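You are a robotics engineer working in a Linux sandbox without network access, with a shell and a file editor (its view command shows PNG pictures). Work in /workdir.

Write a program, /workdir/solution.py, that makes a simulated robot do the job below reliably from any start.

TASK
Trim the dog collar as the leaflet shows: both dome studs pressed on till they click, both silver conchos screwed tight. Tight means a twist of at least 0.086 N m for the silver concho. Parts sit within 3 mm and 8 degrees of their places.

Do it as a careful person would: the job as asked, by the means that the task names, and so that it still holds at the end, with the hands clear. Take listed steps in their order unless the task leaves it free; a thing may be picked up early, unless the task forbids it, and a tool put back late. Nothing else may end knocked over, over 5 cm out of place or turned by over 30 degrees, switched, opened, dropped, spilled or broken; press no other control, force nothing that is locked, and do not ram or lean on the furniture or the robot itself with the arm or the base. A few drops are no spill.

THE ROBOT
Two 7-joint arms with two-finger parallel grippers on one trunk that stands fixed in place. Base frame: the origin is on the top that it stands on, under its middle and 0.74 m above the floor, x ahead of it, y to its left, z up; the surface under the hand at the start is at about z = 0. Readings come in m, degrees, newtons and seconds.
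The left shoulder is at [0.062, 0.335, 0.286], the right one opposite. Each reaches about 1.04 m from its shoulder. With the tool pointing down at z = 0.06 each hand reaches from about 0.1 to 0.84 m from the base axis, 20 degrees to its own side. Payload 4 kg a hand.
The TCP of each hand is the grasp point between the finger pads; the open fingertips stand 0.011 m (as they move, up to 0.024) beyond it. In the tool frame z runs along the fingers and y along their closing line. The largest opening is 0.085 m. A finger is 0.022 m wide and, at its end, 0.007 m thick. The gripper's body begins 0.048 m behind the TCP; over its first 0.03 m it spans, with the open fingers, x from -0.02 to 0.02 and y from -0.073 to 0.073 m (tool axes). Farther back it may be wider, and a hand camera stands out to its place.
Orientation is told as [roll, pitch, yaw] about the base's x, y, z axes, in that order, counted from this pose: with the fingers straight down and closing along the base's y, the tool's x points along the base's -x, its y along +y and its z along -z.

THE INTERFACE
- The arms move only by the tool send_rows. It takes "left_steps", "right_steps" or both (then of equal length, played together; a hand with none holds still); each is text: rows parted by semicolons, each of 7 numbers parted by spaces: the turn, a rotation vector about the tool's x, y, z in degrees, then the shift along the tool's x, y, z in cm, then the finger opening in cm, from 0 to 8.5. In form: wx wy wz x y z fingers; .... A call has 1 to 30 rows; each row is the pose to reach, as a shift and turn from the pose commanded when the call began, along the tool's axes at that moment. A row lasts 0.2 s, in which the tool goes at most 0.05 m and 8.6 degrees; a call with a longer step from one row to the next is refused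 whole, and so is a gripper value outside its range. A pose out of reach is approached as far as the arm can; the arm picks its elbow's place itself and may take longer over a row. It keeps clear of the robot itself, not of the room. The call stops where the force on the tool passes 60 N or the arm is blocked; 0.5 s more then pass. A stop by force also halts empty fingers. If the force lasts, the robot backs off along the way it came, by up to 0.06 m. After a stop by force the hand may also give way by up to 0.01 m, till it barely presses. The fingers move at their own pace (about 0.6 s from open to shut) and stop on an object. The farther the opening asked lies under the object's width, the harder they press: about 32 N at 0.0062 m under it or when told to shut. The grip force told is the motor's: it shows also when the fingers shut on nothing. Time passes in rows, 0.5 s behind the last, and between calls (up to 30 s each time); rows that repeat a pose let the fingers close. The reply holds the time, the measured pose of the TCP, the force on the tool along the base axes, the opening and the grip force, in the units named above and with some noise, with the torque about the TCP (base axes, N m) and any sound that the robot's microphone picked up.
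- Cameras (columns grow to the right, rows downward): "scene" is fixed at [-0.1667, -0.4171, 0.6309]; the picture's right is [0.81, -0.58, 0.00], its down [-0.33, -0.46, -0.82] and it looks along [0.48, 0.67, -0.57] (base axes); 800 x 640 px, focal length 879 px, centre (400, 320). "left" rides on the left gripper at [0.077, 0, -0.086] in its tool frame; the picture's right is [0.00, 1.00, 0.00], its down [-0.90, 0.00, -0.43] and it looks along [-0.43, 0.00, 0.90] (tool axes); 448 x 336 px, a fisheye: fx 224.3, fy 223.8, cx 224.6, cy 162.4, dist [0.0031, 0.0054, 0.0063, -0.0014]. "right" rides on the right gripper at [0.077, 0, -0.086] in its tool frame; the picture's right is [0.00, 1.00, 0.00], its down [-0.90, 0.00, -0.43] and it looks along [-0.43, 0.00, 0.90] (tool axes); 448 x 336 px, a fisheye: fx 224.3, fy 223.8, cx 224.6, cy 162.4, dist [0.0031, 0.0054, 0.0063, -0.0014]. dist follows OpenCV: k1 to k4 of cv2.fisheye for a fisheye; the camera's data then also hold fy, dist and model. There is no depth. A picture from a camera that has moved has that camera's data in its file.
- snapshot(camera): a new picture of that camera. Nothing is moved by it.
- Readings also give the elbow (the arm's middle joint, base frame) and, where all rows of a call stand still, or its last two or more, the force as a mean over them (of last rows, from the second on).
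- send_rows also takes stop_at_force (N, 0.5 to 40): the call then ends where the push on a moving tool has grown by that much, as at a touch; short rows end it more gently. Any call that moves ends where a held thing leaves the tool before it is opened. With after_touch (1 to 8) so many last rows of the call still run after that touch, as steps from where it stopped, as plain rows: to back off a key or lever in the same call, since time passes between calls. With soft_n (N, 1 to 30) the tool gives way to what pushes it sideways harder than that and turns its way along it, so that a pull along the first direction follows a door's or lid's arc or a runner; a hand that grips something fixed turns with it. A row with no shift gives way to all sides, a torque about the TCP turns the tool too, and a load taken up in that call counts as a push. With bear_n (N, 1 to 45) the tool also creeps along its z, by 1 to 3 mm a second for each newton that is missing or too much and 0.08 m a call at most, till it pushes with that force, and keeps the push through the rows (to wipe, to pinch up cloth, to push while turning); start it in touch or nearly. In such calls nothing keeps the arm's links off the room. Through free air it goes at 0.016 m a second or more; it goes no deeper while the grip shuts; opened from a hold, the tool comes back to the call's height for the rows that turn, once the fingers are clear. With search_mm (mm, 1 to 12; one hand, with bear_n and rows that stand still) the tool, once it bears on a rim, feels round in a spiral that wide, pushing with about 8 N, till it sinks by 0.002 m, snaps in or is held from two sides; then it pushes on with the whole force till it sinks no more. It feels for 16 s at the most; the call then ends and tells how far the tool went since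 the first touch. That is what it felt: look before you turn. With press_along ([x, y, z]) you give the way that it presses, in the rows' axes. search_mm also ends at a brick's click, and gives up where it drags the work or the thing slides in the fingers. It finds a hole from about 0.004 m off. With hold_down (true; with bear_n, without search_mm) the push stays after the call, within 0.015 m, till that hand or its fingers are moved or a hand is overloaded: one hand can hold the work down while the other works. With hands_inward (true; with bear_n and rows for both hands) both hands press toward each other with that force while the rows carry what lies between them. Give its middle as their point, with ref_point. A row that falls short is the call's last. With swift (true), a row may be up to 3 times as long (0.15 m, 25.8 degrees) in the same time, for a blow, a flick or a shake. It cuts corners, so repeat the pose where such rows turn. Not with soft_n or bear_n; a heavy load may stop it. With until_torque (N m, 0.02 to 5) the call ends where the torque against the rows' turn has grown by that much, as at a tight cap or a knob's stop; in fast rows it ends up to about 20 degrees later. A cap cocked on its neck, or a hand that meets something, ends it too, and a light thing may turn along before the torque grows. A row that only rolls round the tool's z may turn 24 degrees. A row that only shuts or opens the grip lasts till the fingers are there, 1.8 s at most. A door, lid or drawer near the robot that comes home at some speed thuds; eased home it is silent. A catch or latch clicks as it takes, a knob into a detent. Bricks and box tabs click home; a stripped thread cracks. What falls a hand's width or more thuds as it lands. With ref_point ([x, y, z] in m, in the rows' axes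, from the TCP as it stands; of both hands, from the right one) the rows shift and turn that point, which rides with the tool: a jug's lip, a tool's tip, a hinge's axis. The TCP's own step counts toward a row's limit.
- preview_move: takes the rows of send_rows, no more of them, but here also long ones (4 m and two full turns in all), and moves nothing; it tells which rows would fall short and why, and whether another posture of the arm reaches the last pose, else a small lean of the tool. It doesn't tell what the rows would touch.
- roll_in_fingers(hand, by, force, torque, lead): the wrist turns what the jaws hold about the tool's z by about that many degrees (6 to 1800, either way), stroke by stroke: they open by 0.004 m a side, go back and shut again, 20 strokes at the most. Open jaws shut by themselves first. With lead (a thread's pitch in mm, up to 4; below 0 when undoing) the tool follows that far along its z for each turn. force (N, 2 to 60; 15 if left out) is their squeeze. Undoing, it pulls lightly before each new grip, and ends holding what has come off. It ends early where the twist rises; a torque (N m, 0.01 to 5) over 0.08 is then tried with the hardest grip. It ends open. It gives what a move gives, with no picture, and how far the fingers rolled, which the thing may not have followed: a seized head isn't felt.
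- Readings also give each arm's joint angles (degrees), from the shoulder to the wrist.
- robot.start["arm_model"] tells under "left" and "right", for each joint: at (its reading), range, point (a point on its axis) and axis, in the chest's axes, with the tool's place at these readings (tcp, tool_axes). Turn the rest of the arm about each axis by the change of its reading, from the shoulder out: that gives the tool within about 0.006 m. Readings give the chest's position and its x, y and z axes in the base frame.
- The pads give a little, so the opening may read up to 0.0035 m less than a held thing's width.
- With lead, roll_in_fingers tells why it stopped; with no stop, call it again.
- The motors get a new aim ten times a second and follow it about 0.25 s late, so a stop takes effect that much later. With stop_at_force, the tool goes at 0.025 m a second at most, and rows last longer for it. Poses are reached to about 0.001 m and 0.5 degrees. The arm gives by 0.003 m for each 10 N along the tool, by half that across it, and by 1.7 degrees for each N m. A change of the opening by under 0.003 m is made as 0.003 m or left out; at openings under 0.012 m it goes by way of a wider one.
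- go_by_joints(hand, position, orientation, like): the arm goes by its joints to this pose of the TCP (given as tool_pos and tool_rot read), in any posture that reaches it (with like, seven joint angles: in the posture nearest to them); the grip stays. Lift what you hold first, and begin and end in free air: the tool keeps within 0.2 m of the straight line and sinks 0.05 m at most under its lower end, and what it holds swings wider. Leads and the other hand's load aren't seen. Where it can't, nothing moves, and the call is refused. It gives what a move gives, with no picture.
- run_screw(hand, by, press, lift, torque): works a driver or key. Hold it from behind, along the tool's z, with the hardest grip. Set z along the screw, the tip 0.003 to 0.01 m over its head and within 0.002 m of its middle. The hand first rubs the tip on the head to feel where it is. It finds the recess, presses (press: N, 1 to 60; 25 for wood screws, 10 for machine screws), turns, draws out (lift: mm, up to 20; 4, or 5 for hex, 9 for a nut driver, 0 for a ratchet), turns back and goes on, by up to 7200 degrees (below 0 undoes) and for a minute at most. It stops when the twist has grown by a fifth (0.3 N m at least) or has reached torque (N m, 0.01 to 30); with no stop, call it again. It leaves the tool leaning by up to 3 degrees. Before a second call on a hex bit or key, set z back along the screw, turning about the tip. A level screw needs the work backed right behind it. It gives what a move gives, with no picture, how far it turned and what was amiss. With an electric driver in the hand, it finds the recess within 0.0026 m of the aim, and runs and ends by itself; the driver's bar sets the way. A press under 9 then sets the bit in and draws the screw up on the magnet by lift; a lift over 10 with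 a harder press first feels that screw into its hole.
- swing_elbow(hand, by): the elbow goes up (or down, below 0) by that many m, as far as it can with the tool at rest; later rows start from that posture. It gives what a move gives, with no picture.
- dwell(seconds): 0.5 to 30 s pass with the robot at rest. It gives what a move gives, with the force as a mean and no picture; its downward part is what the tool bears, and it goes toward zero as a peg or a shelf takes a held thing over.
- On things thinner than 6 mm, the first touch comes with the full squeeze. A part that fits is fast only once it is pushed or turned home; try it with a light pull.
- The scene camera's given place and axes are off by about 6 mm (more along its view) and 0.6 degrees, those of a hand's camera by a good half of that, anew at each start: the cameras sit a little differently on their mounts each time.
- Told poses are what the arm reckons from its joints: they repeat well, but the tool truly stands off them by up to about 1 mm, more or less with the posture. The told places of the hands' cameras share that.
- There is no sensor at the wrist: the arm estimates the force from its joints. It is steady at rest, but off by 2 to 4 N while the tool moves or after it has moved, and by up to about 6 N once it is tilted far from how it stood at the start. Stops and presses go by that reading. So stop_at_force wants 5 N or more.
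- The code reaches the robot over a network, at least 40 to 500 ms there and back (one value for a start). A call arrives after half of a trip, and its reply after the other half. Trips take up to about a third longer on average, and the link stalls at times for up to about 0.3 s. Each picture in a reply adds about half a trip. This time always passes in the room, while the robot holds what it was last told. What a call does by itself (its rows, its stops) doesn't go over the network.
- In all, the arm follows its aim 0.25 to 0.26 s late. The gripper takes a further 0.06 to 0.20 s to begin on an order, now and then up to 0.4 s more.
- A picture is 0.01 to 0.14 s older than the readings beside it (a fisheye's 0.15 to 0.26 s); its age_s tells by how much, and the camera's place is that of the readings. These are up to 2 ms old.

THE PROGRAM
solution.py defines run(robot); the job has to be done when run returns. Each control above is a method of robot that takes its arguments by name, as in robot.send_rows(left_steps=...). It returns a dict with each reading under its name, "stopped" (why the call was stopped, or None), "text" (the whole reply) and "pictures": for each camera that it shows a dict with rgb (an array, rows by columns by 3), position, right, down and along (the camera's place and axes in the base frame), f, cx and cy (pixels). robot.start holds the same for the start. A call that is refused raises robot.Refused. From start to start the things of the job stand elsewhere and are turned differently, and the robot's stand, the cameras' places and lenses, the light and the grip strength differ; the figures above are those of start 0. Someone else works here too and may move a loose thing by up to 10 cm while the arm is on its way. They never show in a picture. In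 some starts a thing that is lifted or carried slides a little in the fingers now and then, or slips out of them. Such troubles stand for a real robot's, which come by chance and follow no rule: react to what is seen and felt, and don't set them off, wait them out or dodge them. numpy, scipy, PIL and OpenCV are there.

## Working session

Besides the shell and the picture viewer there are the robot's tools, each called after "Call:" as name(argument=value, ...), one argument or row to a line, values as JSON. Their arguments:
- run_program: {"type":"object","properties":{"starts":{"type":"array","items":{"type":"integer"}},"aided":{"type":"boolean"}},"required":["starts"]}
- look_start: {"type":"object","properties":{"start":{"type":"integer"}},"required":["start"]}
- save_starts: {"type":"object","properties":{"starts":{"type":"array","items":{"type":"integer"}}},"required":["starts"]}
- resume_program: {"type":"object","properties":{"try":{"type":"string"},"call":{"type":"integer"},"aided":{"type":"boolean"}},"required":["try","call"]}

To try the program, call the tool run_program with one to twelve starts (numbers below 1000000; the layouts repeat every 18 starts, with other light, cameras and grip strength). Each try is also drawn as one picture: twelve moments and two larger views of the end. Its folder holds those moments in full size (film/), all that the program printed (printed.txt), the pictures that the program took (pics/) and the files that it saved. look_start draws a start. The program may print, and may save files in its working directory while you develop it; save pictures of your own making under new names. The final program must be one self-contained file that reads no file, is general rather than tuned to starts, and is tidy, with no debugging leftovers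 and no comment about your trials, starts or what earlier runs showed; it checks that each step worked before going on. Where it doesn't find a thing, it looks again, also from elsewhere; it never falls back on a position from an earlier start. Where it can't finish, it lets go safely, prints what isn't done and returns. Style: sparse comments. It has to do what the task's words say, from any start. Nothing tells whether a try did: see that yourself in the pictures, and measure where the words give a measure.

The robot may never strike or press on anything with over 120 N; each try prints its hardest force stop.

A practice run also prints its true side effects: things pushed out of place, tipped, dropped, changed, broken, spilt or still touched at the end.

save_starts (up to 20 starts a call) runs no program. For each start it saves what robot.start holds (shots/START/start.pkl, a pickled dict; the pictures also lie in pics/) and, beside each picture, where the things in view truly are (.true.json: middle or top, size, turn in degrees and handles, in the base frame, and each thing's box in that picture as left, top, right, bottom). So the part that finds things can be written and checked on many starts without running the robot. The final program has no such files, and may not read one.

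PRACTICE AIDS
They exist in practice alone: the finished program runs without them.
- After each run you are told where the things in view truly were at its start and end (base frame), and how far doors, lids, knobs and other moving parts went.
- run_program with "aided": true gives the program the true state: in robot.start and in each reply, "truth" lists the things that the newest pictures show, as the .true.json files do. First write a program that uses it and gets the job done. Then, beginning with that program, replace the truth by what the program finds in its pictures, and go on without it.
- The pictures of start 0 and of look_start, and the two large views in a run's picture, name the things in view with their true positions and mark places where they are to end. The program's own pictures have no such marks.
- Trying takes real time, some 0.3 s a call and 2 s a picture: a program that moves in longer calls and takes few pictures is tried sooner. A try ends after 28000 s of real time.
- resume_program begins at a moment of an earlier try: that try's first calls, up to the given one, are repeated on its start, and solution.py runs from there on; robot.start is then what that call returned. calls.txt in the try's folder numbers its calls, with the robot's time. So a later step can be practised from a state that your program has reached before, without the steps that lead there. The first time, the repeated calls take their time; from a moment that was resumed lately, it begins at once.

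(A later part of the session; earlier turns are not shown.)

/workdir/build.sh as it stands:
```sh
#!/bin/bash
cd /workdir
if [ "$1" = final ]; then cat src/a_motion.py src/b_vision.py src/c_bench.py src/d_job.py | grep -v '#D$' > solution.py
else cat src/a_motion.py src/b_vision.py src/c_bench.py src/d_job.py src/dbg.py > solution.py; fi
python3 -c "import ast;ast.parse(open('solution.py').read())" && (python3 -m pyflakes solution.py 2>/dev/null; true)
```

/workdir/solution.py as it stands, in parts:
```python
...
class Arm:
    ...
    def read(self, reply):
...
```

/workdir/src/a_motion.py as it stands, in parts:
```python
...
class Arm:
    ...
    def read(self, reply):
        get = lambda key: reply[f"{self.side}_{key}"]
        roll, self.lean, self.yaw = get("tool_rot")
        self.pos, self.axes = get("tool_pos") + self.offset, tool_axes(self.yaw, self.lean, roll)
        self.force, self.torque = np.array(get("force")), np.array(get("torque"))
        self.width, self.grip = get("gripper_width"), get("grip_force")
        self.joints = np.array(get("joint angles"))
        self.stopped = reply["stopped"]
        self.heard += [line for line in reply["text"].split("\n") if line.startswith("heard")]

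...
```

```bash
cd /workdir && ./build.sh final && wc -l solution.py && grep -n 'note(\|\.tag\|truth\|open(\|pickle\|#D' solution.py; awk 'length>120{print FILENAME": "FNR": "length}' solution.py; python3 -m pyflakes solution.py; sed -n 186,650p solution.py
```

```text
1372 solution.py
ANY, BRIGHT, DARK, TEAL = None, np.float32([1, 1, 1]) / 3, np.float32([-1, -1, -1]) / 3, np.float32([-0.6, 0.6, 0])


def soft(x, edge, width):
    return np.clip((x - edge) / width + 0.5, 0.0, 1.0)


def placed(points, pose):
    """Points of a thing that lies at pose = (x, y, z, yaw)."""
    c, s, _ = heading(pose[3])
    return np.asarray(points) @ np.array([[c, s, 0], [-s, c, 0], [0, 0, 1]]) + pose[:3]


def sample(image, uv):
    uv = uv.astype(np.float32)
    return cv2.remap(image, uv[..., 0], uv[..., 1], cv2.INTER_LINEAR)


class View:
    """A picture of a hand's fisheye camera."""

    def __init__(self, picture, arm):
        self.told_place = picture["position"] + arm.offset
        u, _, vt = np.linalg.svd(np.array([picture[k] for k in ("right", "down", "along")], float).T)
        self.told_axes = u @ vt
        self.focal = np.array([picture["f"], picture["fy"]])
        self.centre = np.array([picture["cx"], picture["cy"]])
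        self.dist = np.array(picture["dist"])
        self.tool_pos, self.tool_axes = arm.pos, arm.axes
        self.correct(arm.mount)
        rgb = cv2.GaussianBlur(np.asarray(picture["rgb"], np.float32), (0, 0), 0.6)
        self.clear = self.unhidden(rgb.shape, arm.width)
        tone = np.log(rgb + 8.0)
        seen = tone[self.clear > 0]
        self.tone = tone - np.median(seen[seen[:, 2] >= np.median(seen[:, 2])], axis=0)
        fine, coarse = (cv2.GaussianBlur(self.tone.mean(-1), (0, 0), s) for s in (0.8, 2.5))
        self.busy = cv2.GaussianBlur(cv2.dilate(abs(fine - coarse), np.ones((5, 5), np.uint8)), (0, 0), 1.0)
        ring = [np.roll(fine, np.round(4.5 * heading(a)[:2]).astype(int), (0, 1)) for a in range(0, 360, 30)]
        self.pit = cv2.dilate(np.sort(ring, axis=0)[3] - fine, np.ones((3, 3), np.uint8))
        blue, square = cv2.GaussianBlur(self.tone[..., 2], (0, 0), 0.8), np.ones((7, 7), np.uint8)
        self.glint = soft(cv2.morphologyEx(blue, cv2.MORPH_TOPHAT, square), 0.16, 0.16) * cv2.erode(self.clear, square)

    def correct(self, mount):
        self.place = self.told_place + self.told_axes @ mount[:3]
        self.axes = self.told_axes @ Rotation.from_rotvec(mount[3:]).as_matrix()

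    def project(self, points):
        q = (np.asarray(points) - self.place) @ self.axes
        r = np.hypot(q[..., 0], q[..., 1]) + 1e-12
        t = np.arctan2(r, q[..., 2])
        k, t2 = self.dist, t * t
        bent = t * (1 + t2 * (k[0] + t2 * (k[1] + t2 * (k[2] + t2 * k[3]))))
        return q[..., :2] * (bent / r)[..., None] * self.focal + self.centre

    def unhidden(self, shape, width):
        """Mask of the pixels that neither the gripper nor the lens rim covers."""
        mask = np.zeros(shape[:2], np.uint8)
        cv2.circle(mask, tuple(int(c) for c in self.centre), int(1.07 * self.focal[0]), 1, -1)
        mask[:3], mask[:, :3], mask[:, -3:] = 0, 0, 0
        w, tip = width / 2, finger_reach(width)
        pad = [(0.012, w, w + 0.010, tip + MM), (0.012, w, w + 0.016, tip - 0.040)]
        link = [(0.014, w + 0.002, w + 0.024, tip - 0.033), (0.014, 0.008, 0.08, -0.075)]
        body = [(0.016, 0.0, 0.02, -0.052), (0.016, 0.0, 0.02, -0.085)]
        for piece in (pad, link, body):
            for side in (-1, 1):
                corners = [(a, side * y, z) for x, y0, y1, z in piece for a in (-x, x) for y in (y0, y1)]
                uv = self.project(np.array(corners) @ self.tool_axes.T + self.tool_pos)
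                cv2.fillConvexPoly(mask, cv2.convexHull(np.round(uv).astype(np.int32)), 0)
        return mask.astype(np.float32)

    def hide(self, corners):
        """Leave out what a convex solid covers."""
        cover = np.zeros(self.clear.shape, np.uint8)
        cv2.fillConvexPoly(cover, cv2.convexHull(np.round(self.project(corners)).astype(np.int32)), 1)
        self.clear = self.clear * (1 - cv2.dilate(cover, np.ones((9, 9), np.uint8)))

    def plan(self, grid):
        """Colour classes at these points of the room."""
        uv = self.project(grid)
        tone, seen = sample(self.tone, uv), sample(self.clear, uv) > 0.99
        light = tone.mean(-1)
        red, yellow = tone[..., 0] - tone[..., 1], tone[..., 1] - tone[..., 2]
        golden = soft(yellow - 1.2 * red, 0.24, 0.16) * soft(yellow, 0.33, 0.15) * soft(red, -0.1, 0.1)
        leather = soft(red - yellow, 0.08, 0.08) * soft(red, 0.13, 0.08) * soft(-light, 0.3, 0.3)
        grey = soft(-np.hypot(red, yellow), -0.22, 0.12) * soft(light, -1.2, 0.3)
        classes = dict(
            seen=np.ones_like(light), brass=golden, leather=leather, teal=soft(-red, 0.3, 0.2),
            wood=soft(red + yellow, 0.28, 0.15) * soft(red, 0.11, 0.08) * (1 - golden) * (1 - leather),
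            grey=grey, bench=grey * soft(-sample(self.busy, uv), -0.06, 0.06),
            silver=5 * grey * soft(light, -0.15, 0.3) * sample(self.glint, uv))
        return {name: (layer * seen).astype(np.float32) for name, layer in classes.items()}

    def outline(self, corners):
        """Points on the silhouette of a convex solid and their outward normals in the picture."""
        rays = corners - self.place
        flat = (rays[:, :2] / -rays[:, 2:]).astype(np.float32)
        hull = cv2.convexHull(flat, clockwise=False, returnPoints=False)[:, 0]
        ring, flat = corners[np.r_[hull, hull[0]]], flat[np.r_[hull, hull[0]]]
        run = np.r_[0, np.cumsum(np.linalg.norm(np.diff(flat, axis=0), axis=1))]
        count = int(np.clip(run[-1] * self.focal[0] / 2.5, 12, 160))
        marks = (np.arange(count) + 0.5) / count * run[-1]
        along = lambda s: np.stack([np.interp(s, run, c, period=run[-1]) for c in ring.T], -1)
        tangent = self.project(along(marks + 0.002)) - self.project(along(marks - 0.002))
        tangent /= np.linalg.norm(tangent, axis=1, keepdims=True) + 1e-9
        return along(marks), tangent[:, ::-1] * [-1, 1]

    def contrast(self, uv, normals, tint):
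        """Strength of an edge across the normals, for an inside of this tint."""
        step = sample(self.tone, uv - 0.8 * normals) - sample(self.tone, uv + 0.8 * normals)
        strength = np.linalg.norm(step, axis=-1) / 1.5 if tint is ANY else step @ tint
        return strength * (sample(self.clear, uv) > 0.99)

    def edges(self, points, normals, tint, search):
        """Shift an outline by up to search pixels to where it fits; then find each point's edge."""
        uv = self.project(points)
        if search:
            span = np.arange(-search, search + 0.1, 1.0)
            shifts = np.stack(np.meshgrid(span, span), -1).reshape(-1, 2)
            shifts = shifts[np.linalg.norm(shifts, axis=1) <= search + 0.5]
            strength = self.contrast(uv + shifts[:, None], normals, tint)
            score = np.sqrt(np.clip(strength, 0, 0.6) + 0.01).mean(1)
            uv = uv + shifts[np.argmax(score - 0.01 * (shifts ** 2).sum(1) / search ** 2)]
        steps = np.arange(-2.5, 2.6, 0.5)
        strength = self.contrast(uv[:, None] + steps[:, None] * normals[:, None], normals[:, None], tint)
        peak = np.argmax(strength * np.exp(-steps ** 2 / 12), axis=1).clip(1, len(steps) - 2)
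        rows = np.arange(len(uv))
        a, b, c = (strength[rows, peak + k] for k in (-1, 0, 1))
        fine = (0.5 * (a - c) / np.minimum(a - 2 * b + c, -1e-6)).clip(-1, 1)
        good = (b > 0.05) & (abs(peak - 5) < 4) & (a != 0) & (c != 0)
        return uv + (steps[peak] + 0.5 * fine)[:, None] * normals, good, sample(self.clear, uv[None])[0] > 0.99


def turned(profile, x=0.0):
    """A solid of revolution from (radius, height) pairs in mm."""
    return np.array([r * heading(a) + [x, 0, z] for r, z in profile for a in range(0, 360, 10)]) * MM


def slab(x0, x1, half, z0, z1, round_=0.5):
    """A box with rounded corners, in mm."""
    rim = [heading(a) * round_ + [x1 - round_ if abs(a) < 90 else x0 + round_, np.sign(a) * (half - round_), 0]
           for a in np.arange(-175, 180, 10)]
    return np.array([p + z * UP for p in rim for z in (z0, z1)]) * MM


@dataclass(eq=False)
class Kind:
    """A sort of part, in mm; the heights of its face, its wall and the gripping fingertips count from its foot."""
    name: str
    colour: str
    size: tuple
    width: float
    face: float
    wall: float
    tips: float
    post_top: float
    seat: float
    solid: np.ndarray
    rim: np.ndarray = None
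    tint: np.ndarray = ANY

    def __post_init__(self):
        self.rim = self.solid if self.rim is None else self.rim
        self.height = self.solid[:, 2].max() / MM
        self.domed = bool(self.height > 5)


STRAP_TOP, BOARD_TOP, PEDESTAL_TOP = 4.3, 8.0, 17.0
BRASS_POST, STEEL_POST = 27.0, 76.0
PLATE = Kind("plate", "brass", (72, 22), 22.0, 2.4, 2.4, -2.8, 12.0, 4.6, slab(-36, 36, 11, 0, 2.4, 3.5))
STUD = Kind("stud", "brass", (11, 11), 13.0, 5.0, 5.5, 0.7, 12.0, 7.4,
            turned([(6.3, 0), (6.3, 5.5), (5.4, 7.8), (3.2, 9.4), (0.5, 10)]))
ROSETTE = Kind("rosette", "teal", (29, 29), 36.0, 4.0, 4.0, -2.8, 13.0, 4.5, turned([(17.2, 0), (17.2, 4)]), tint=TEAL)
CONCHO = Kind("concho", "silver", (19, 19), 22.5, 10.0, 5.3, 0.7, 13.0, 8.5,
              turned([(12.9, 0), (12.9, 5.3), (3, 11)]), rim=turned([(12.9, 5.3)]))
KINDS = (PLATE, STUD, ROSETTE, CONCHO)

BUCKLE = slab(-216, -120, 23, 0, 11)
BARE_COLLAR = {"strap": (slab(-183, 209, 16, 0, STRAP_TOP, 15), DARK)}
BARE_COLLAR.update({("rivet", x): (turned([(4.3, 9.0)], x), BRIGHT) for x in (-167, -149)})
BARE_COLLAR.update({("post", x): (turned([(2, STRAP_TOP), (2, 11.3), (1.2, 12.3)], x), BRIGHT)
                    for x in (-STEEL_POST, -BRASS_POST, BRASS_POST, STEEL_POST)})
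BOARD = {"board": (slab(-222.5, 222.5, 30, 0, BOARD_TOP), ANY)}
BOARD_PLACES = np.array([-192.5, -127.5, -74.5, 2.5, 79.5, 135.5, 197.5]) * MM
BOARD_SOLIDS = [BOARD["board"][0]] + [slab(x - 2.5, x + 2.5, 13, 0, PEDESTAL_TOP) for x in (-15.5, 20.5)]
BOARD_SOLIDS += [turned([(r, PEDESTAL_TOP)], x / MM) for x, r in zip(BOARD_PLACES, (10, 10, 5, 0, 5, 10, 10)) if r]
COLLAR_STENCIL = [("leather", -183, 209, 14, 2.0), ("leather", -210, 235, 27, -1.0),
                  ("leather", -183, 209, 20, 1.0), ("seen", -183, 209, 14, -0.5),
                  ("brass", -40, 66, 11, 2.0), ("teal", -94, 120, 14, 2.0)]
BOARD_STENCIL = [("wood", -222, 222, 28, 2.0), ("wood", -245, 245, 46, -1.0),
                 ("wood", -226, 226, 34, 1.0), ("seen", -222, 222, 28, -0.5)]


class Fit:
    """Edge points of a thing's solids in one picture, and the pose that explains them."""

    def __init__(self, view, solids, pose):
        self.view, self.solids, self.pose = view, solids, np.array(pose, float)

    def observe(self, search, names=None):
        self.support, self.found = {}, []
        for name, (corners, tint) in self.solids.items():
            if names and name not in names:
                continue
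            points, normals = self.view.outline(placed(corners, self.pose))
            uv, good, seen = self.view.edges(points, normals, tint, search)
            if seen.sum() < 8 or seen.mean() < 0.2:
                continue
            self.support[name] = good.sum() / seen.sum()
            if good.sum() >= max(7, 0.4 * seen.sum()):
                local = placed(points - self.pose[:3], [0, 0, 0, -self.pose[3]])
                closed = max(0.0, 1 - 2.5 * np.linalg.norm(normals[good].mean(0)))
                self.found.append((local[good], normals[good], uv[good], closed))
        return self

    def misses(self, pose):
        """Pixel errors; blur makes a shape look larger or smaller, so that part is left out."""
        errors = [np.zeros(1)]
        for local, normals, uv, closed in self.found:
            error = ((self.view.project(placed(local, pose)) - uv) * normals).sum(1)
            errors.append((error - closed * error.mean()) * min(1.0, np.sqrt(40 / len(error))))
        return np.concatenate(errors)

    def refine(self, searches, spread, names=None):
        """Observe and solve in turn; spread is how far it may be off along, across, up and in yaw."""
        for search in searches:
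            start = self.observe(search, names).pose
            moved = lambda x: np.r_[placed((x * spread)[:3], start), start[3] + x[3] * spread[3]]
            cost = lambda x: np.r_[self.misses(moved(x)), 0.5 * x]
            self.pose = moved(least_squares(cost, np.zeros(4), loss="soft_l1", f_scale=0.5).x)
        return self

    def slide(self, span):
        """Shift the pose along the strap to where the things on it fit best."""
        steps = np.arange(-span, span, 0.5 * MM)[:, None, None] * heading(self.pose[3])
        score = -0.03 * np.linspace(-1, 1, len(steps)) ** 2
        for name, (corners, tint) in self.solids.items():
            if name != "strap":
                points, normals = self.view.outline(placed(corners, self.pose))
                strength = self.view.contrast(self.view.project(points + steps), normals, tint)
                score += np.sqrt(np.clip(strength, 0, 0.6) + 0.01).mean(1)
        self.pose[:3] += steps[np.argmax(score), 0]
        return self

    def quality(self):
        return np.mean(list(self.support.values())) if self.support else 0.0


def fit_strap(view, pose):
    return Fit(view, BARE_COLLAR, pose).refine((8, 2), [0.0, 3 * MM, 0.2 * MM, 2.0], ["strap"])


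def fit_collar(view, solids, pose, height=0.5 * MM):
    fit = Fit(view, solids, pose).refine((8, 2), [0.0, 3 * MM, height / 3, 2.0], ["strap"])
    return fit.slide(0.015).refine((1.5 + height / MM, 2, 0), [2 * MM, 2 * MM, height, 1.0])


def fit_part(view, kind, pose, search=6):
    fit = Fit(view, {"rim": (kind.rim, kind.tint)}, pose)
    return fit.refine((search, 2, 0), [10 * MM, 10 * MM, 0.0, 5.0 * (kind is PLATE)])


def floor_grid(middle, half, z, pixel):
    x, y = (np.arange(-round(h / pixel), round(h / pixel) + 1) * pixel for h in half)
    x, y = np.meshgrid(x + middle[0], y + middle[1], indexing="ij")
    return np.stack([x, y, np.full_like(x, z)], -1)


def distance(grid, a, b=None):
    """From each cell to a point, or to the stretch between two points, in plan."""
    offsets, run = grid[..., :2] - a[:2], np.zeros(2) if b is None else b[:2] - a[:2]
    share = np.clip(offsets @ run / (run @ run + 1e-12), 0, 1)
    return np.linalg.norm(offsets - share[..., None] * run, axis=-1)


def heights(grid, solids):
    relief, pixel = np.zeros(grid.shape[:2], np.float32), grid[1, 0, 0] - grid[0, 0, 0]
    for corners in sorted(solids, key=lambda c: c[:, 2].max()):
        cells = np.round((corners - grid[0, 0])[:, [1, 0]] / pixel).astype(np.int32, order="C")
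        cv2.fillConvexPoly(relief, cv2.convexHull(cells), float(corners[:, 2].max()))
    return relief


def merged(views, grid, power=6):
    """Colour classes from several pictures, the steepest view weighing most."""
    total, weights = {}, 1e-12
    for view in views:
        layers = view.plan(grid)
        rays = grid - view.place
        weight = layers["seen"] * (rays[..., 2] ** 2 / (rays ** 2).sum(-1)) ** power
        weights = weights + weight
        for name, layer in layers.items():
            total[name] = total.get(name, 0) + weight * layer
    return {name: (layer / weights).astype(np.float32) for name, layer in total.items()}


def match(layers, grid, stencil, yaw):
    """How well a stencil of (class, x0, x1, half width, weight) boxes in mm fits at each cell."""
    pixel = grid[1, 0, 0] - grid[0, 0, 0]
    size = max(np.hypot(max(-x0, x1), half) for _, x0, x1, half, _ in stencil) * MM
    cells = floor_grid((0, 0), (size, size), 0.0, pixel)
    _, x0, x1, half, weight = stencil[0]
    ideal = weight * (x1 - x0) * 2 * half * (MM / pixel) ** 2
    u, v = cells @ heading(yaw), abs(cells @ heading(yaw + 90))
    kernels = {}
    for name, x0, x1, half, weight in stencil:
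        box = soft(u, x0 * MM, pixel) * soft(-u, -x1 * MM, pixel) * soft(-v, -half * MM, pixel)
        kernels[name] = kernels.get(name, 0) + weight * box
    return sum(cv2.filter2D(layers[name], -1, k, borderType=cv2.BORDER_CONSTANT) for name, k in kernels.items()) / ideal


def scan(layers, grid, stencil, yaws, allowed=True):
    """Score and pose of the best match."""
    best = (-np.inf, None)
    for yaw in yaws:
        score = match(layers, grid, stencil, yaw) * allowed
        cell = np.unravel_index(np.argmax(score), score.shape)
        if score[cell] > best[0]:
            best = (score[cell], np.r_[grid[cell], yaw])
    return best


def find_bar(views, stencil, z):
    """A long thing anywhere on the bench; its yaw lies between -180 and 0."""
    middle, yaws = (0.3, 0.15), np.arange(-180, 0, 4)
    for half, pixel in (((0.35, 0.65), 4 * MM), ((0.26, 0.26), 2 * MM)):
        grid = floor_grid(middle, half, z * MM, pixel)
        score, pose = scan(merged(views, grid), grid, stencil, yaws)
        middle, yaws = pose[:2], pose[3] + np.arange(-3, 3.1, 0.5)
    return score, pose * [1, 1, 0, 1]


def part_stencil(kind):
    a, b = np.array(kind.size) / 2
    inner, outer = (0.2 * b + 1, 0.6 * b + 5)
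    return [(kind.colour, -a, a, b, 1.0), (kind.colour, -a - outer, a + outer, b + outer, -0.5),
            (kind.colour, -a - inner, a + inner, b + inner, 0.5)]


def sweep(view, kind, guess, cells, fill):
    """The cell at which a round part's outline and colour fit best."""
    points, normals = view.outline(placed(kind.rim, guess))
    shifts = (cells - guess[:3]) * [1, 1, 0]
    strength = view.contrast(view.project(points + shifts[:, None]), normals, kind.tint)
    score = np.sqrt(np.clip(strength, 0, 0.25)).mean(1) * fill
    return 2 * score.max(), guess + np.r_[shifts[np.argmax(score)], 0]


def measure_part(view, kind, guess, radius):
    """The pose of a part near a guess, or None."""
    grid = floor_grid(guess, (radius + 0.06,) * 2, guess[2] + kind.face * MM, MM)
    layers, near = view.plan(grid), distance(grid, guess) < radius
    yaws = guess[3] + np.arange(-30, 31, 3) if kind is PLATE else [guess[3]]
    score, pose = scan(layers, grid, part_stencil(kind), yaws, near)
    if kind is CONCHO or (kind is STUD and score < 0.4):
        half = 0.35 * kind.width
        fill = match(layers, grid, [("grey" if kind is CONCHO else "brass", -half, half, half, 1.0)], 0.0)
        score, pose = sweep(view, kind, guess, grid[near], fill[near])
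    fit = fit_part(view, kind, np.r_[at(pose, guess[2]), pose[3]], 3)
    return fit.pose if score > 0.4 and fit.quality() > 0.6 else None


def lobes_yaw(view, middle):
    """The heading of one of a rosette's twelve lobes."""
    angles = np.arange(0.0, 360.0, 3.0)
    rings = np.array([[r * heading(a) + ROSETTE.face * UP for a in angles] for r in (16, 17, 18)]) * MM
    teal = view.plan(middle + rings)["teal"].mean(0)
    return np.degrees(np.angle(teal @ np.exp(12j * np.radians(angles)))) / 12


def lettering(view, pose):
    """The engraving of a plate, in the plate's own axes."""
    grid = placed(floor_grid((0, 0), (0.022, 0.006), PLATE.face * MM, 0.25 * MM), pose)
    face = sample(view.tone, view.project(grid))[..., 1].copy()
    return cv2.GaussianBlur(face, (0, 0), 1.0) - cv2.GaussianBlur(face, (0, 0), 5.0)


def is_reversed(letters, reference):
    scores = [cv2.matchTemplate(np.rot90(letters, k).copy(), reference[4:-4, 4:-4].copy(), cv2.TM_CCOEFF_NORMED).max()
              for k in (0, 2)]
    return scores[1] > scores[0] + 0.08


@dataclass(eq=False)
class Part:
    """A loose part at pose, then tilted about its middle toward the heading way."""
    kind: Kind
    pose: np.ndarray
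    tilt: float = 0.0
    way: float = 0.0
    on_peg: bool = False

    def turn(self):
        return Rotation.from_rotvec(np.radians(self.tilt) * heading(self.way + 90)).as_matrix()

    def corners(self):
        return self.locate(self.kind.solid)

    def locate(self, points):
        middle = self.kind.height / 2 * MM * UP
        return placed(points - middle, [0, 0, 0, self.pose[3]]) @ self.turn().T + self.pose[:3] + middle


def likeness(views, part, shifts):
    """How well the part's outline, the hole in its foot and its glints fit the pictures at each shift."""
    kind, total = part.kind, 0.0
    corners, foot = part.corners(), part.locate(np.zeros(3))
    middle = corners.mean(0)
    for view in views:
        points, normals = view.outline(corners)
        moves = (view.project(middle + shifts) - view.project(middle))[:, None]
        uv = view.project(points) + moves
        total += np.sqrt(np.clip(view.contrast(uv, normals, kind.tint), 0, 0.3)).mean(1)
        facing = part.turn()[:, 2] @ (foot - view.place) / np.linalg.norm(foot - view.place)
        if kind.domed and 0.35 < facing < 0.95:
            total += 0.3 * (np.clip(sample(view.pit, view.project(foot) + moves)[:, 0], 0.1, 0.7) - 0.3)
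        if kind is CONCHO:
            haze = cv2.blur(view.glint, (5, 5))
            total += (0.1 * sample(haze, uv - 7 * normals) - sample(haze, uv + 3 * normals)).mean(1)
    above_bench = corners[:, 2].min() + shifts[:, 2] > -MM
    return (total / len(views) + 0.02 * (part.tilt % 180 == 0) * kind.domed) * above_bench


def find_lie(views, kind, guess, radius):
    """Score and pose of a part that may lie any way up."""
    def best(pose, lies, half, step):
        shifts = np.stack(np.meshgrid(*(np.arange(-h, h + 0.01, step) for h in half)), -1).reshape(-1, 3) * MM
        found = []
        for lie in lies:
            scores = likeness(views, Part(kind, pose, *lie), shifts)
            found.append((scores.max(), Part(kind, pose + np.r_[shifts[np.argmax(scores)], 0], *lie)))
        return sorted(found, key=lambda pair: -pair[0])

    flat = [(0, 0), (180, 0)][:1 + kind.domed]
    tilted = [(tilt, way) for tilt in ((28, 90, 118) if kind.domed else (10, 22)) for way in range(0, 360, 30)]
    start, half = np.r_[at(guess, 0.0095), guess[3]], (radius / MM, radius / MM, 10)
    fine = []
    for _, part in best(start, flat, half, 1.25) + best(start, tilted, half, 1.25)[:5]:
        near = [(part.tilt + a, part.way + b) for a in (-5, 0, 5) for b in (-15, -7, 0, 7, 15)]
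        fine += best(part.pose, near if part.tilt % 180 else [(part.tilt, 0)], (1.2, 1.2, 1.2), 0.4)[:1]
    return max(fine, key=lambda pair: pair[0])


def calibrate(views, things, mount):
    """Poses of (solids, pose) things seen from many sides, and the camera's mount if not yet known."""
    free = not mount.any()
    spread = np.r_[[5 * MM * free] * 3, [0.007 * free] * 3, [10 * MM, 10 * MM, 0.0, 2.0] * len(things)]
    poses = lambda x: (x * spread)[6:].reshape(-1, 4) + [pose for _, pose in things]
    x = np.zeros(len(spread))

    def cost(x):
        for view in views:
            view.correct(mount + (x * spread)[:6])
        now = poses(x)
        return np.concatenate([0.3 * x] + [fit.misses(now[k]) for k, fit in fits])

    for search in (12, 8, 3, 0):
        fits = [(k, Fit(view, things[k][0], pose).observe(search))
                for view in views for k, pose in enumerate(poses(x))]
        x = least_squares(cost, x, loss="soft_l1", f_scale=0.4, max_nfev=12).x
        error = np.median(abs(cost(x)))
    return mount + (x * spread)[:6], poses(x), error


LOOK_HEIGHT = 0.092
ORDER = [(PLATE, 0.0), (STUD, BRASS_POST), (STUD, -BRASS_POST), (ROSETTE, STEEL_POST),
python3.13: No module named pyflakes
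```

```bash
cd /workdir && cat src/c_bench.py | grep -v '#D$'
```

```text
LOOK_HEIGHT = 0.092
ORDER = [(PLATE, 0.0), (STUD, BRASS_POST), (STUD, -BRASS_POST), (ROSETTE, STEEL_POST),
         (ROSETTE, -STEEL_POST), (CONCHO, STEEL_POST), (CONCHO, -STEEL_POST)]


class Bench:
    """What lies where, as the working hand's camera sees it, and where that hand can go."""

    def __init__(self, arm, idle):
        self.arm, self.idle = arm, idle
        self.collar = self.board = self.letters = None
        self.views, self.fitted, self.loose, self.decoys = [], [], [], []
        self.seen_last, self.back_edge, self.in_doubt = {}, 0.0, None

    def room(self, pos, yaw, lean=0.0):
        """By how much a pose stays within the arm's reach and clear of the robot and the leaflet."""
        arm, axes = self.arm, tool_axes(yaw, lean)
        wrist, camera = pos - WRIST * axes[:, 2], pos + axes @ CAMERA_IN_TOOL
        span = np.linalg.norm(wrist - arm.shoulder)
        to_leaflet = lambda point: self.back_edge + 0.5 * (point[2] - 0.1) - point[0]
        to_robot = lambda point, radius: min(distance(point, self.idle.shoulder) - radius, np.hypot(*point[:2]) - 0.12)
        return min(span - 0.265, 0.712 - span, (168 - abs(arm.wrist_turn(pos, yaw, lean))) * MM,
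                   to_robot(pos, 0.132), to_robot(camera, 0.105), to_robot(wrist, 0.125),
                   to_leaflet(camera) - 0.025, to_leaflet(wrist) - 0.06)

    def least_lean(self, place, yaw, wanted=0.0):
        """The lean nearest to the wanted one at which the hand reaches place(yaw, lean), or None."""
        leans = sorted(np.arange(-30.0, 37.0, 2.0), key=lambda lean: abs(lean - wanted))
        return next((lean for lean in leans if self.room(place(yaw, lean), yaw, lean) > 0), None)

    def middle(self, z):
        """A point between the collar and the board at which the hand can turn freely."""
        x, y = 0.6 * self.collar[:2] + 0.4 * self.board[:2]
        return np.array([min(x, self.back_edge - 0.11), min(y, self.arm.shoulder[1] + 0.52), z])

    def travel(self, pos, yaw, lean=0.0, opening=None):
        """Rise, then move; where the straight way leaves no room, the hand turns over the bench's middle."""
        arm = self.arm
        arm.rise(pos[2])
        rooms = [self.room(*pose) for pose in arm.way_to(pos, yaw, lean)]
        if min(rooms) < min(rooms[0], rooms[-1], 0.0) - 5 * MM:
            hub = self.middle(max(arm.aim[2], LOOK_HEIGHT))
            arm.rise(hub[2])
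            for end, facing in ((arm.pos, arm.yaw), (pos, yaw)):
                arm.go(hub, facing + arm.azimuth(hub) - arm.azimuth(end), 0.0)
            arm.go(at(pos, hub[2]), yaw, lean)
        arm.go(pos, yaw, lean, opening)

    def look_down_on(self, point, yaw, opening):
        """A picture from straight over a point, or as nearly so as the hand's lean allows."""
        def place(yaw, lean):
            offset, sight = tool_axes(yaw, lean) @ CAMERA_IN_TOOL, tool_axes(yaw, max(lean, 0.0))[:, 2]
            return point - offset + sight / sight[2] * (LOOK_HEIGHT + offset[2] - point[2])

        for yaw in (yaw, yaw - 20, -90.0, -115.0, -60.0, -140.0, -20.0):
            lean = self.least_lean(place, yaw)
            if lean is not None:
                self.travel(place(yaw, lean), yaw, lean, opening)
                return self.arm.look()
        raise Trouble("that place is out of reach")

    def on_collar(self, x, z=0.0):
        return placed([x * MM, 0.0, z * MM], self.collar)

    def along_collar(self):
        """The yaw that lays the hand along the collar, camera to the left."""
        return self.collar[3] % 180 - 180

    def collar_outlines(self, also=()):
        outlines = dict(BARE_COLLAR)
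        for kind, x in (*self.fitted, *also):
            for post in (-BRASS_POST, BRASS_POST) if kind is PLATE else (x,):
                outlines.pop(("post", post), None)
            if kind in (PLATE, ROSETTE):
                outlines[kind.name, x] = (kind.solid + [x * MM, 0, kind.seat * MM], kind.tint)
        return outlines

    def relief(self, grid, without=None):
        """Heights of everything known to stand on the bench."""
        on_collar = [corners for corners, _ in BARE_COLLAR.values()] + [BUCKLE]
        on_collar += [kind.solid + [x * MM, 0, kind.seat * MM] for kind, x in self.fitted]
        return heights(grid, [placed(corners, self.collar) for corners in on_collar if without is not self.collar]
                       + [placed(corners, self.board) for corners in BOARD_SOLIDS]
                       + [part.corners() for part in self.loose if part is not without])

    def free_spot(self, views, near, yaw, lean=0.0, latest=None):
        """The nearest bare stretch of bench with room for a part and the fingers."""
        grid = floor_grid(near, (0.3, 0.3), 0.0, 2 * MM)
        bare = merged(views, grid)["bench"] * (self.relief(grid) == 0)
        if latest:
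            layers = latest.plan(grid)
            bare *= 1 - layers["seen"] + layers["grey"]
        cells = grid[match({"bare": bare}, grid, [("bare", -44, 44, 34, 1.0)], yaw) > 0.96]
        for cell in cells[np.argsort(distance(cells, near))]:
            if 0.09 < cell[0] < self.back_edge - 0.08 and cell[1] > self.board[1] - 0.21 and all(
                    self.room(cell + 0.025 * UP, yaw, each) > 0.015 for each in (0.0, lean)):
                return cell
        return None

    def elbow_room(self, collar):
        """By how much the hand could work upright at the outer posts of a collar lying so."""
        posts = placed([[x * MM, 0.0, 0.034] for x in (-STEEL_POST, STEEL_POST)], collar)
        board = placed([[-0.22, 0, 0], [0.22, 0, 0]], self.board)
        return min(*(self.room(post, self.along_collar()) for post in posts),
                   distance(posts, *board).min() - 0.061, self.back_edge - 0.13 - posts[:, 0].max())

    def better_place(self):
        """A short, free, straight shift that brings the collar well within reach, or None."""
        pixel, marks = 2 * MM, np.arange(-208, 210, 8.0)
        grid = floor_grid(self.collar, (0.45, 0.55), 0.0, pixel)
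        spine = placed(marks[:, None] * [MM, 0, 0], self.collar)
        layers = merged(self.views, grid)
        blocked = cv2.blur(layers["seen"] - layers["bench"], (5, 5)) > 0.6
        blocked &= distance(grid, spine[0], spine[-1]) > 0.034
        blocked |= self.relief(grid, self.collar) > 0
        blocked |= (distance(grid, self.idle.shoulder) < 0.06) | (distance(grid, self.arm.shoulder) < 0.06)
        space = cv2.distanceTransform(np.uint8(~blocked), cv2.DIST_L2, 5) * pixel

        def clearance(shift):
            cells = np.round((spine + shift[..., None, :] - grid[0, 0]) / pixel).astype(int)
            return (space[cells[..., 0], cells[..., 1]] - np.where(marks < -120, 0.023, 0.016)).min(-1)

        shifts = floor_grid((0, 0), (0.15, 0.27), 0.0, 5 * MM).reshape(-1, 3)
        shifts = shifts[clearance(shifts) > 5 * MM]
        margins = np.array([self.elbow_room(self.collar + np.r_[shift, 0]) for shift in shifts])
        merits = np.minimum(np.minimum(margins, clearance(shifts) - 5 * MM), 0.02) - 0.05 * distance(shifts, UP)
        for k in np.argsort(-merits):
            on_the_way = clearance(np.linspace(0, 1, 30)[:, None] * shifts[k])
            if margins[k] > MM and on_the_way.min() > min(on_the_way[0], 5 * MM) - pixel:
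                return shifts[k]
        return None

    def survey(self):
        """Find the collar and the board from high up, trying further places if need be."""
        arm, views = self.arm, []
        for x, y in ((0.27, 0.0), (0.29, 0.24), (0.34, 0.12), (0.20, 0.10), (0.30, -0.12)):
            arm.rise(0.15)
            arm.go([x, y, 0.21], -20.0, 0.0, 0.085, step=0.04)
            views.append(arm.look())
            if len(views) < 2:
                continue
            seen_collar, collar = find_bar(views, COLLAR_STENCIL, STRAP_TOP)
            seen_board, board = find_bar(views, BOARD_STENCIL, BOARD_TOP)
            if seen_collar > 0.25 and seen_board > 0.3:
                self.collar, self.board = collar, board
                self.back_edge = max(self.back_edge, board[0] + 0.08)
                return views
        raise Trouble("the collar or the board is nowhere to be seen")

    def feel_bench(self, views):
        """Touch the bench, if a bare spot is at hand, to learn how far off the told height is."""
        arm = self.arm
        spot = self.free_spot(views, 0.5 * (self.collar + self.board), -90.0)
        if spot is None:
            return
        arm.go(at(spot, LOOK_HEIGHT), -90.0, 0.0, 0.022)
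        error = arm.feel(0.0, 0.006, 0.005)
        arm.rise(LOOK_HEIGHT)
        if abs(error) > 3.5 * MM:
            raise Trouble("the bench is not where it should be")
        arm.shift_heights(-error, views)

    def close_views(self):
        views = []
        for shift, yaw, z in ((0.09, -45, 0.12), (0.09, -130, 0.095), (0.0, -195, 0.12), (0.0, -90, 0.095),
                              (-0.08, -150, 0.13), (-0.08, -215, 0.095), (-0.08, -60, 0.13), (0.0, -10, 0.095)):
            pos = self.middle(z) + [0.0, shift, 0.0]
            if self.room(pos, yaw) > 0:
                self.arm.go(pos, yaw, 0.0, 0.06)
                views.append(self.arm.look())
        return views

    def tell_ends_apart(self, views):
        turned_round = np.r_[self.on_collar(26.0), self.collar[3] + 180]
        fits = [[fit_collar(view, self.collar_outlines(), pose, 4 * MM) for view in views]
                for pose in (self.collar, turned_round)]
        best = max(fits, key=lambda group: np.mean([fit.quality() for fit in group]))
        self.collar = np.median([fit.pose for fit in best], axis=0) * [1, 1, 0, 1]

    def look_round(self):
        """Find everything anew; the first time, this also calibrates the hand and its camera."""
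        arm = self.arm
        high = self.survey()
        if not arm.offset.any():
            self.feel_bench(high)
        close = self.close_views()
        if len(close) < 4:
            raise Trouble("the collar is out of reach")
        self.tell_ends_apart(close)
        mount, (self.collar, self.board), error = calibrate(
            high + close, [(self.collar_outlines(), self.collar), (BOARD, self.board)], arm.mount)
        strays = [fit_strap(view, self.collar).pose - self.collar for view in close]
        strays += [Fit(view, BOARD, self.board).refine((12, 2), [0.02, 0.02, 0, 2]).pose - self.board for view in high]
        if error > 0.35 or sum(np.hypot(*stray[:2]) > 4 * MM for stray in strays) > 1:
            raise Trouble("the pictures do not agree")
        arm.mount, self.views = mount, high + close
        self.fitted = [(kind, x) for kind, x in self.fitted if kind in (STUD, CONCHO) or self.shows(kind, x)]
        self.list_parts()

    def shows(self, kind, x):
        grid = floor_grid(self.on_collar(x), (0.012 + kind.width * MM / 4,) * 2, (kind.seat + kind.height) * MM, MM)
        return merged(self.views, grid)[kind.colour].mean() > 0.03

    def list_parts(self):
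        """Parts on their pegs first; those still missing are sought all over the bench."""
        self.loose = []
        for x in BOARD_PLACES:
            place = placed([x, 0, PEDESTAL_TOP * MM], self.board)
            grids = {kind: floor_grid(place, (0.055, 0.055), place[2] + kind.face * MM, MM) for kind in KINDS}
            scores = {kind: scan(merged(self.views, grid), grid, part_stencil(kind), [self.board[3]],
                                 distance(grid, place) < 6 * MM)[0] for kind, grid in grids.items()}
            kind = max(scores, key=scores.get)
            if scores[kind] > 0.3:
                self.add(kind, np.r_[place, self.board[3]]).on_peg = kind is not self.in_doubt
        for kind in KINDS:
            wanted = [item for item in ORDER if item[0] is kind and item not in self.fitted]
            for _ in range(len(wanted) - sum(part.kind is kind for part in self.loose)):
                self.seek(kind)

    def seek(self, kind):
        """List the likeliest place of a part; where its colour tells nothing, the one where it was lost."""
        taken = [part.pose for part in self.loose if part.kind is kind] + [p for k, p in self.decoys if k is kind]
        taken += [self.on_collar(x) for k, x in self.fitted if k is kind]
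        alike = [(self.on_collar(-205), self.on_collar(-145), 0.023)] * kind.domed
        alike += [(self.on_collar(-30), self.on_collar(30), 0.017)] * (kind is STUD)
        best, near = (0.0, None), self.seen_last.get(kind, self.board)
        for foot in (2.0, 12.0):
            grid = floor_grid((0.3, self.board[1] + 0.08), (0.26, 0.36), (foot + kind.face) * MM, 1.5 * MM)
            weight = 1 - distance(grid, near)
            weight *= (grid[..., 0] < self.back_edge) & (grid[..., 1] > self.board[1] - 0.24)
            for a, b, radius in [(pose, None, kind.width * MM) for pose in taken] + alike:
                weight *= distance(grid, a, b) > radius
            yaws = range(-180, 0, 10) if kind is PLATE else [-90]
            found = scan(merged(self.views, grid, 2), grid, part_stencil(kind), yaws, weight)
            best = max(best, found, key=lambda pair: pair[0])
        places = [best[1]] * int(best[0] > 0.12) + [near]
        places += [np.r_[self.on_collar(x), self.collar[3]] for x in (0, BRASS_POST, -BRASS_POST) if kind is STUD]
        for pose in places:
            if all(distance(pose, other) > kind.width * MM for other in taken):
                return self.add(kind, pose)
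        return None

    def add(self, kind, pose):
        """List a part; a plate keeps the way round that it last had."""
        part = Part(kind, np.array(pose, float))
        if kind is PLATE and abs(wrap(pose[3] - self.seen_last.get(kind, self.board)[3])) > 90:
            part.pose[3] += 180
        part.pose[2] = np.median(self.ground(part))
        self.loose.append(part)
        return part

    def ground(self, part):
        """The heights of what lies under a part."""
        if distance(placed(BOARD_PLACES[:, None] * [1, 0, 0], self.board), part.pose).min() < 3 * MM:
            return np.array([PEDESTAL_TOP * MM])
        grid = floor_grid(part.pose, (0.04, 0.04), 0.0, MM)
        return self.relief(grid, part)[heights(grid, [part.corners()]) > 0]

    def is_fitted(self, kind, pose):
        return any(k is kind and distance(pose, self.on_collar(x)) < 6 * MM for k, x in self.fitted)

    def study(self, part):
        """See from several sides how a stray part lies."""
        kind, radius = part.kind, 0.018
        views = [self.look_down_on(part.pose[:3], -90.0, 0.05)]
        grid = floor_grid(part.pose, (0.08, 0.08), part.pose[2] + kind.face * MM, MM)
        yaws = part.pose[3] + np.arange(-20, 21) if kind is PLATE else [part.pose[3]]
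        score, pose = scan(views[0].plan(grid), grid, part_stencil(kind), yaws, distance(grid, part.pose) < 0.016)
        if score > 0.4:
            part.pose, radius = np.r_[at(pose, part.pose[2]), pose[3]], 0.01
        place = lambda yaw, lean: at(part.pose[:3] - 0.03 * heading(yaw), 0.058)
        stands = [(yaw, self.least_lean(place, yaw)) for yaw in range(-160, 41, 25)]
        stands = [(yaw, lean) for yaw, lean in stands if lean is not None and abs(lean) < 15]
        for yaw, lean in stands[:1] + stands[1:-1][len(stands) // 2 - 1:][:1] + stands[1:][-1:]:
            self.travel(place(yaw, lean), yaw, lean)
            views.append(self.arm.look())
        fit, found = find_lie(views, kind, part.pose, radius)
        if fit < (0.36 if kind is STUD else 0.24) or self.is_fitted(kind, found.pose):
            self.decoys.append((kind, part.pose))
            raise Trouble(f"the {kind.name} is not where it seemed to be")
        part.pose, part.tilt, part.way = found.pose, found.tilt, found.way
        self.loose = [other for other in self.loose if other is part or distance(other.pose, part.pose) > 0.008]
        ground = self.ground(part)
        nearest = ground[np.argmin(abs(ground - part.pose[2]))]
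        if np.ptp(ground) < MM and part.tilt < (35 if kind.domed else 12) or (
                part.tilt == 0 and abs(nearest - part.pose[2]) < 2 * MM):
            part.pose[2], part.tilt = nearest, 0.0
        elif part.tilt == 0:
            part.tilt = 1.0
        self.seen_last[kind] = part.pose

    def examine(self, part, yaw, opening):
        """Measure an upright part from straight above; a plate's lettering tells which way round it lies."""
        kind = part.kind
        view = self.look_down_on(part.pose[:3], yaw, opening)
        pose = measure_part(view, kind, part.pose, (8 if part.on_peg else 2) * MM)
        if pose is not None and distance(pose, part.pose) < (4 if part.on_peg else 2) * MM:
            if kind is ROSETTE:
                pose[3] = lobes_yaw(view, pose[:3])
            elif kind is PLATE and self.letters is None:
                self.letters = lettering(view, pose)
            elif kind is PLATE and is_reversed(lettering(view, pose), self.letters):
                pose[3] += 180
            part.pose = self.seen_last[kind] = pose
        elif part.on_peg:
            raise Trouble(f"the {kind.name} is not on its peg")

    def check_unmoved(self, view, x):
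        fit = fit_strap(view, self.collar)
        if fit.quality() < 0.5 or distance(placed([x * MM, 0, 0], fit.pose), self.on_collar(x)) > 3 * MM:
            raise Trouble("the collar has been moved")

    def look_at_place(self, kind, x):
        """Measure the collar from over a place; True if such a part lies there."""
        view = self.look_down_on(self.on_collar(x), self.along_collar(), 0.06)
        pose = measure_part(view, kind, np.r_[self.on_collar(x, kind.seat), self.collar[3]], 0.006)
        if pose is not None and abs(wrap(pose[3] - self.collar[3])) > 4:
            pose = None
        outlines = self.collar_outlines([] if pose is None else [(kind, x)])
        fit = fit_collar(view, outlines, self.collar)
        near = [name for name in outlines if name == "strap" or abs(name[1] - x) < 55]
        overall, fit.pose[2] = fit.quality(), 0.0
        fit.refine((3, 0), [3 * MM, 3 * MM, 0.0, 1.0], near)
        beneath = [share for name, share in fit.support.items() if name[0] != "post"]
        if overall < 0.5 or len(fit.found) < 2 or min(beneath, default=0) < 0.5:
            raise Trouble("the collar is not as it was")
        self.collar = fit.pose
        return pose is not None and distance(pose, self.on_collar(x)) < 2.5 * MM
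```

```bash
cd /workdir && python3 - <<'E'
import ast,re,collections
src=open('solution.py').read(); t=ast.parse(src)
loads=collections.Counter()
for n in ast.walk(t):
    if isinstance(n,ast.Name) and isinstance(n.ctx,ast.Load): loads[n.id]+=1
    if isinstance(n,ast.Attribute) and isinstance(n.ctx,ast.Load): loads['.'+n.attr]+=1
for n in ast.walk(t):
    if isinstance(n,(ast.FunctionDef,ast.ClassDef)) and not loads[n.name] and not loads['.'+n.name] and not n.name.startswith('__'): print('unused def',n.name)
    if isinstance(n,ast.Attribute) and isinstance(n.ctx,ast.Store) and not loads['.'+n.attr]: print('unused attr',n.attr,n.lineno)
    if isinstance(n,ast.FunctionDef):
        st={m.id for m in ast.walk(n) if isinstance(m,ast.Name) and isinstance(m.ctx,ast.Store)}|{a.arg for a in n.args.args}
        ld={m.id for m in ast.walk(n) if isinstance(m,ast.Name) and isinstance(m.ctx,ast.Load)}
        if st-ld-{'_','self'}: print('unused local',n.name,st-ld-{'_'})
for n in t.body:
    if isinstance(n,ast.Assign):
        for m in ast.walk(n):
            if isinstance(m,ast.Name) and isinstance(m.ctx,ast.Store) and not loads[m.id]: print('unused global',m.id)
import builtins
defined={m.id for m in ast.walk(t) if isinstance(m,ast.Name) and isinstance(m.ctx,ast.Store)}|{n.name for n in ast.walk(t) if isinstance(n,(ast.FunctionDef,ast.ClassDef))}|{a.arg for a in ast.walk(t) if isinstance(a,ast.arg)}|{(a.asname or a.name) for n in ast.walk(t) if isinstance(n,(ast.Import,ast.ImportFrom)) for a in n.names}|{n.name for n in ast.walk(t) if isinstance(n,ast.ExceptHandler)}
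print('undefined',[k for k in loads if k[0]!='.' and loads[k] and k not in defined and not hasattr(builtins,k)])
E
tail -c 300 solution.py | cat -A | tail -5; grep -n -B1 -A1 '^$' solution.py | awk -F'[-:]' 'NF' >/dev/null; python3 - <<'E'
import re
s=open('/workdir/solution.py').read()
print([ (s[:m.start()].count('\n')+1,len(m.group())) for m in re.finditer(r'\n{4,}',s)])
print([ s[:m.start()].count('\n')+2 for m in re.finditer(r'(?<!\n\n)\n(class|def|@dataclass) ',s)])
E
```

```text
unused attr force 64
undefined []
        job.work()$
    except (Trouble, robot.Refused) as trouble:$
        print("Stopped:", trouble)$
    left = [kind.name for kind, _ in job.undone()]$
    print("Not done: " + ", ".join(left) if left else "The collar is trimmed.")$
[]
[331, 569, 986, 997]
```

```bash
cd /workdir && python3 - <<'E'
p='src/a_motion.py'; s=open(p).read()
s=s.replace('''        self.force, self.torque = np.array(get("force")), np.array(get("torque"))
        self.width, self.grip = get("gripper_width"), get("grip_force")
''','''        self.width, self.torque = get("gripper_width"), np.array(get("torque"))
        self.force, self.grip = np.array(get("force")), get("grip_force")  #D
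''')
open(p,'w').write(s)
E
./build.sh final; grep -n 'arm\.grip\b\|arm\.force\|self\.force\|self\.grip\b' solution.py; sed -n '328,332p;566,570p;983,987p' solution.py; md5sum solution.py; cp solution.py final_v1.py
```

```text
@dataclass(eq=False)
class Kind:
    """A sort of part, in mm; the heights of its face, its wall and the gripping fingertips count from its foot."""
    name: str

@dataclass(eq=False)
class Part:
    """A loose part at pose, then tilted about its middle toward the heading way."""
    kind: Kind

@dataclass
class Grip:
    """Where the hand takes a part; righting is the change of lean that would then stand it up."""
    place: np.ndarray
68ddd6634c82b731de2b95db789d382e  solution.py
```

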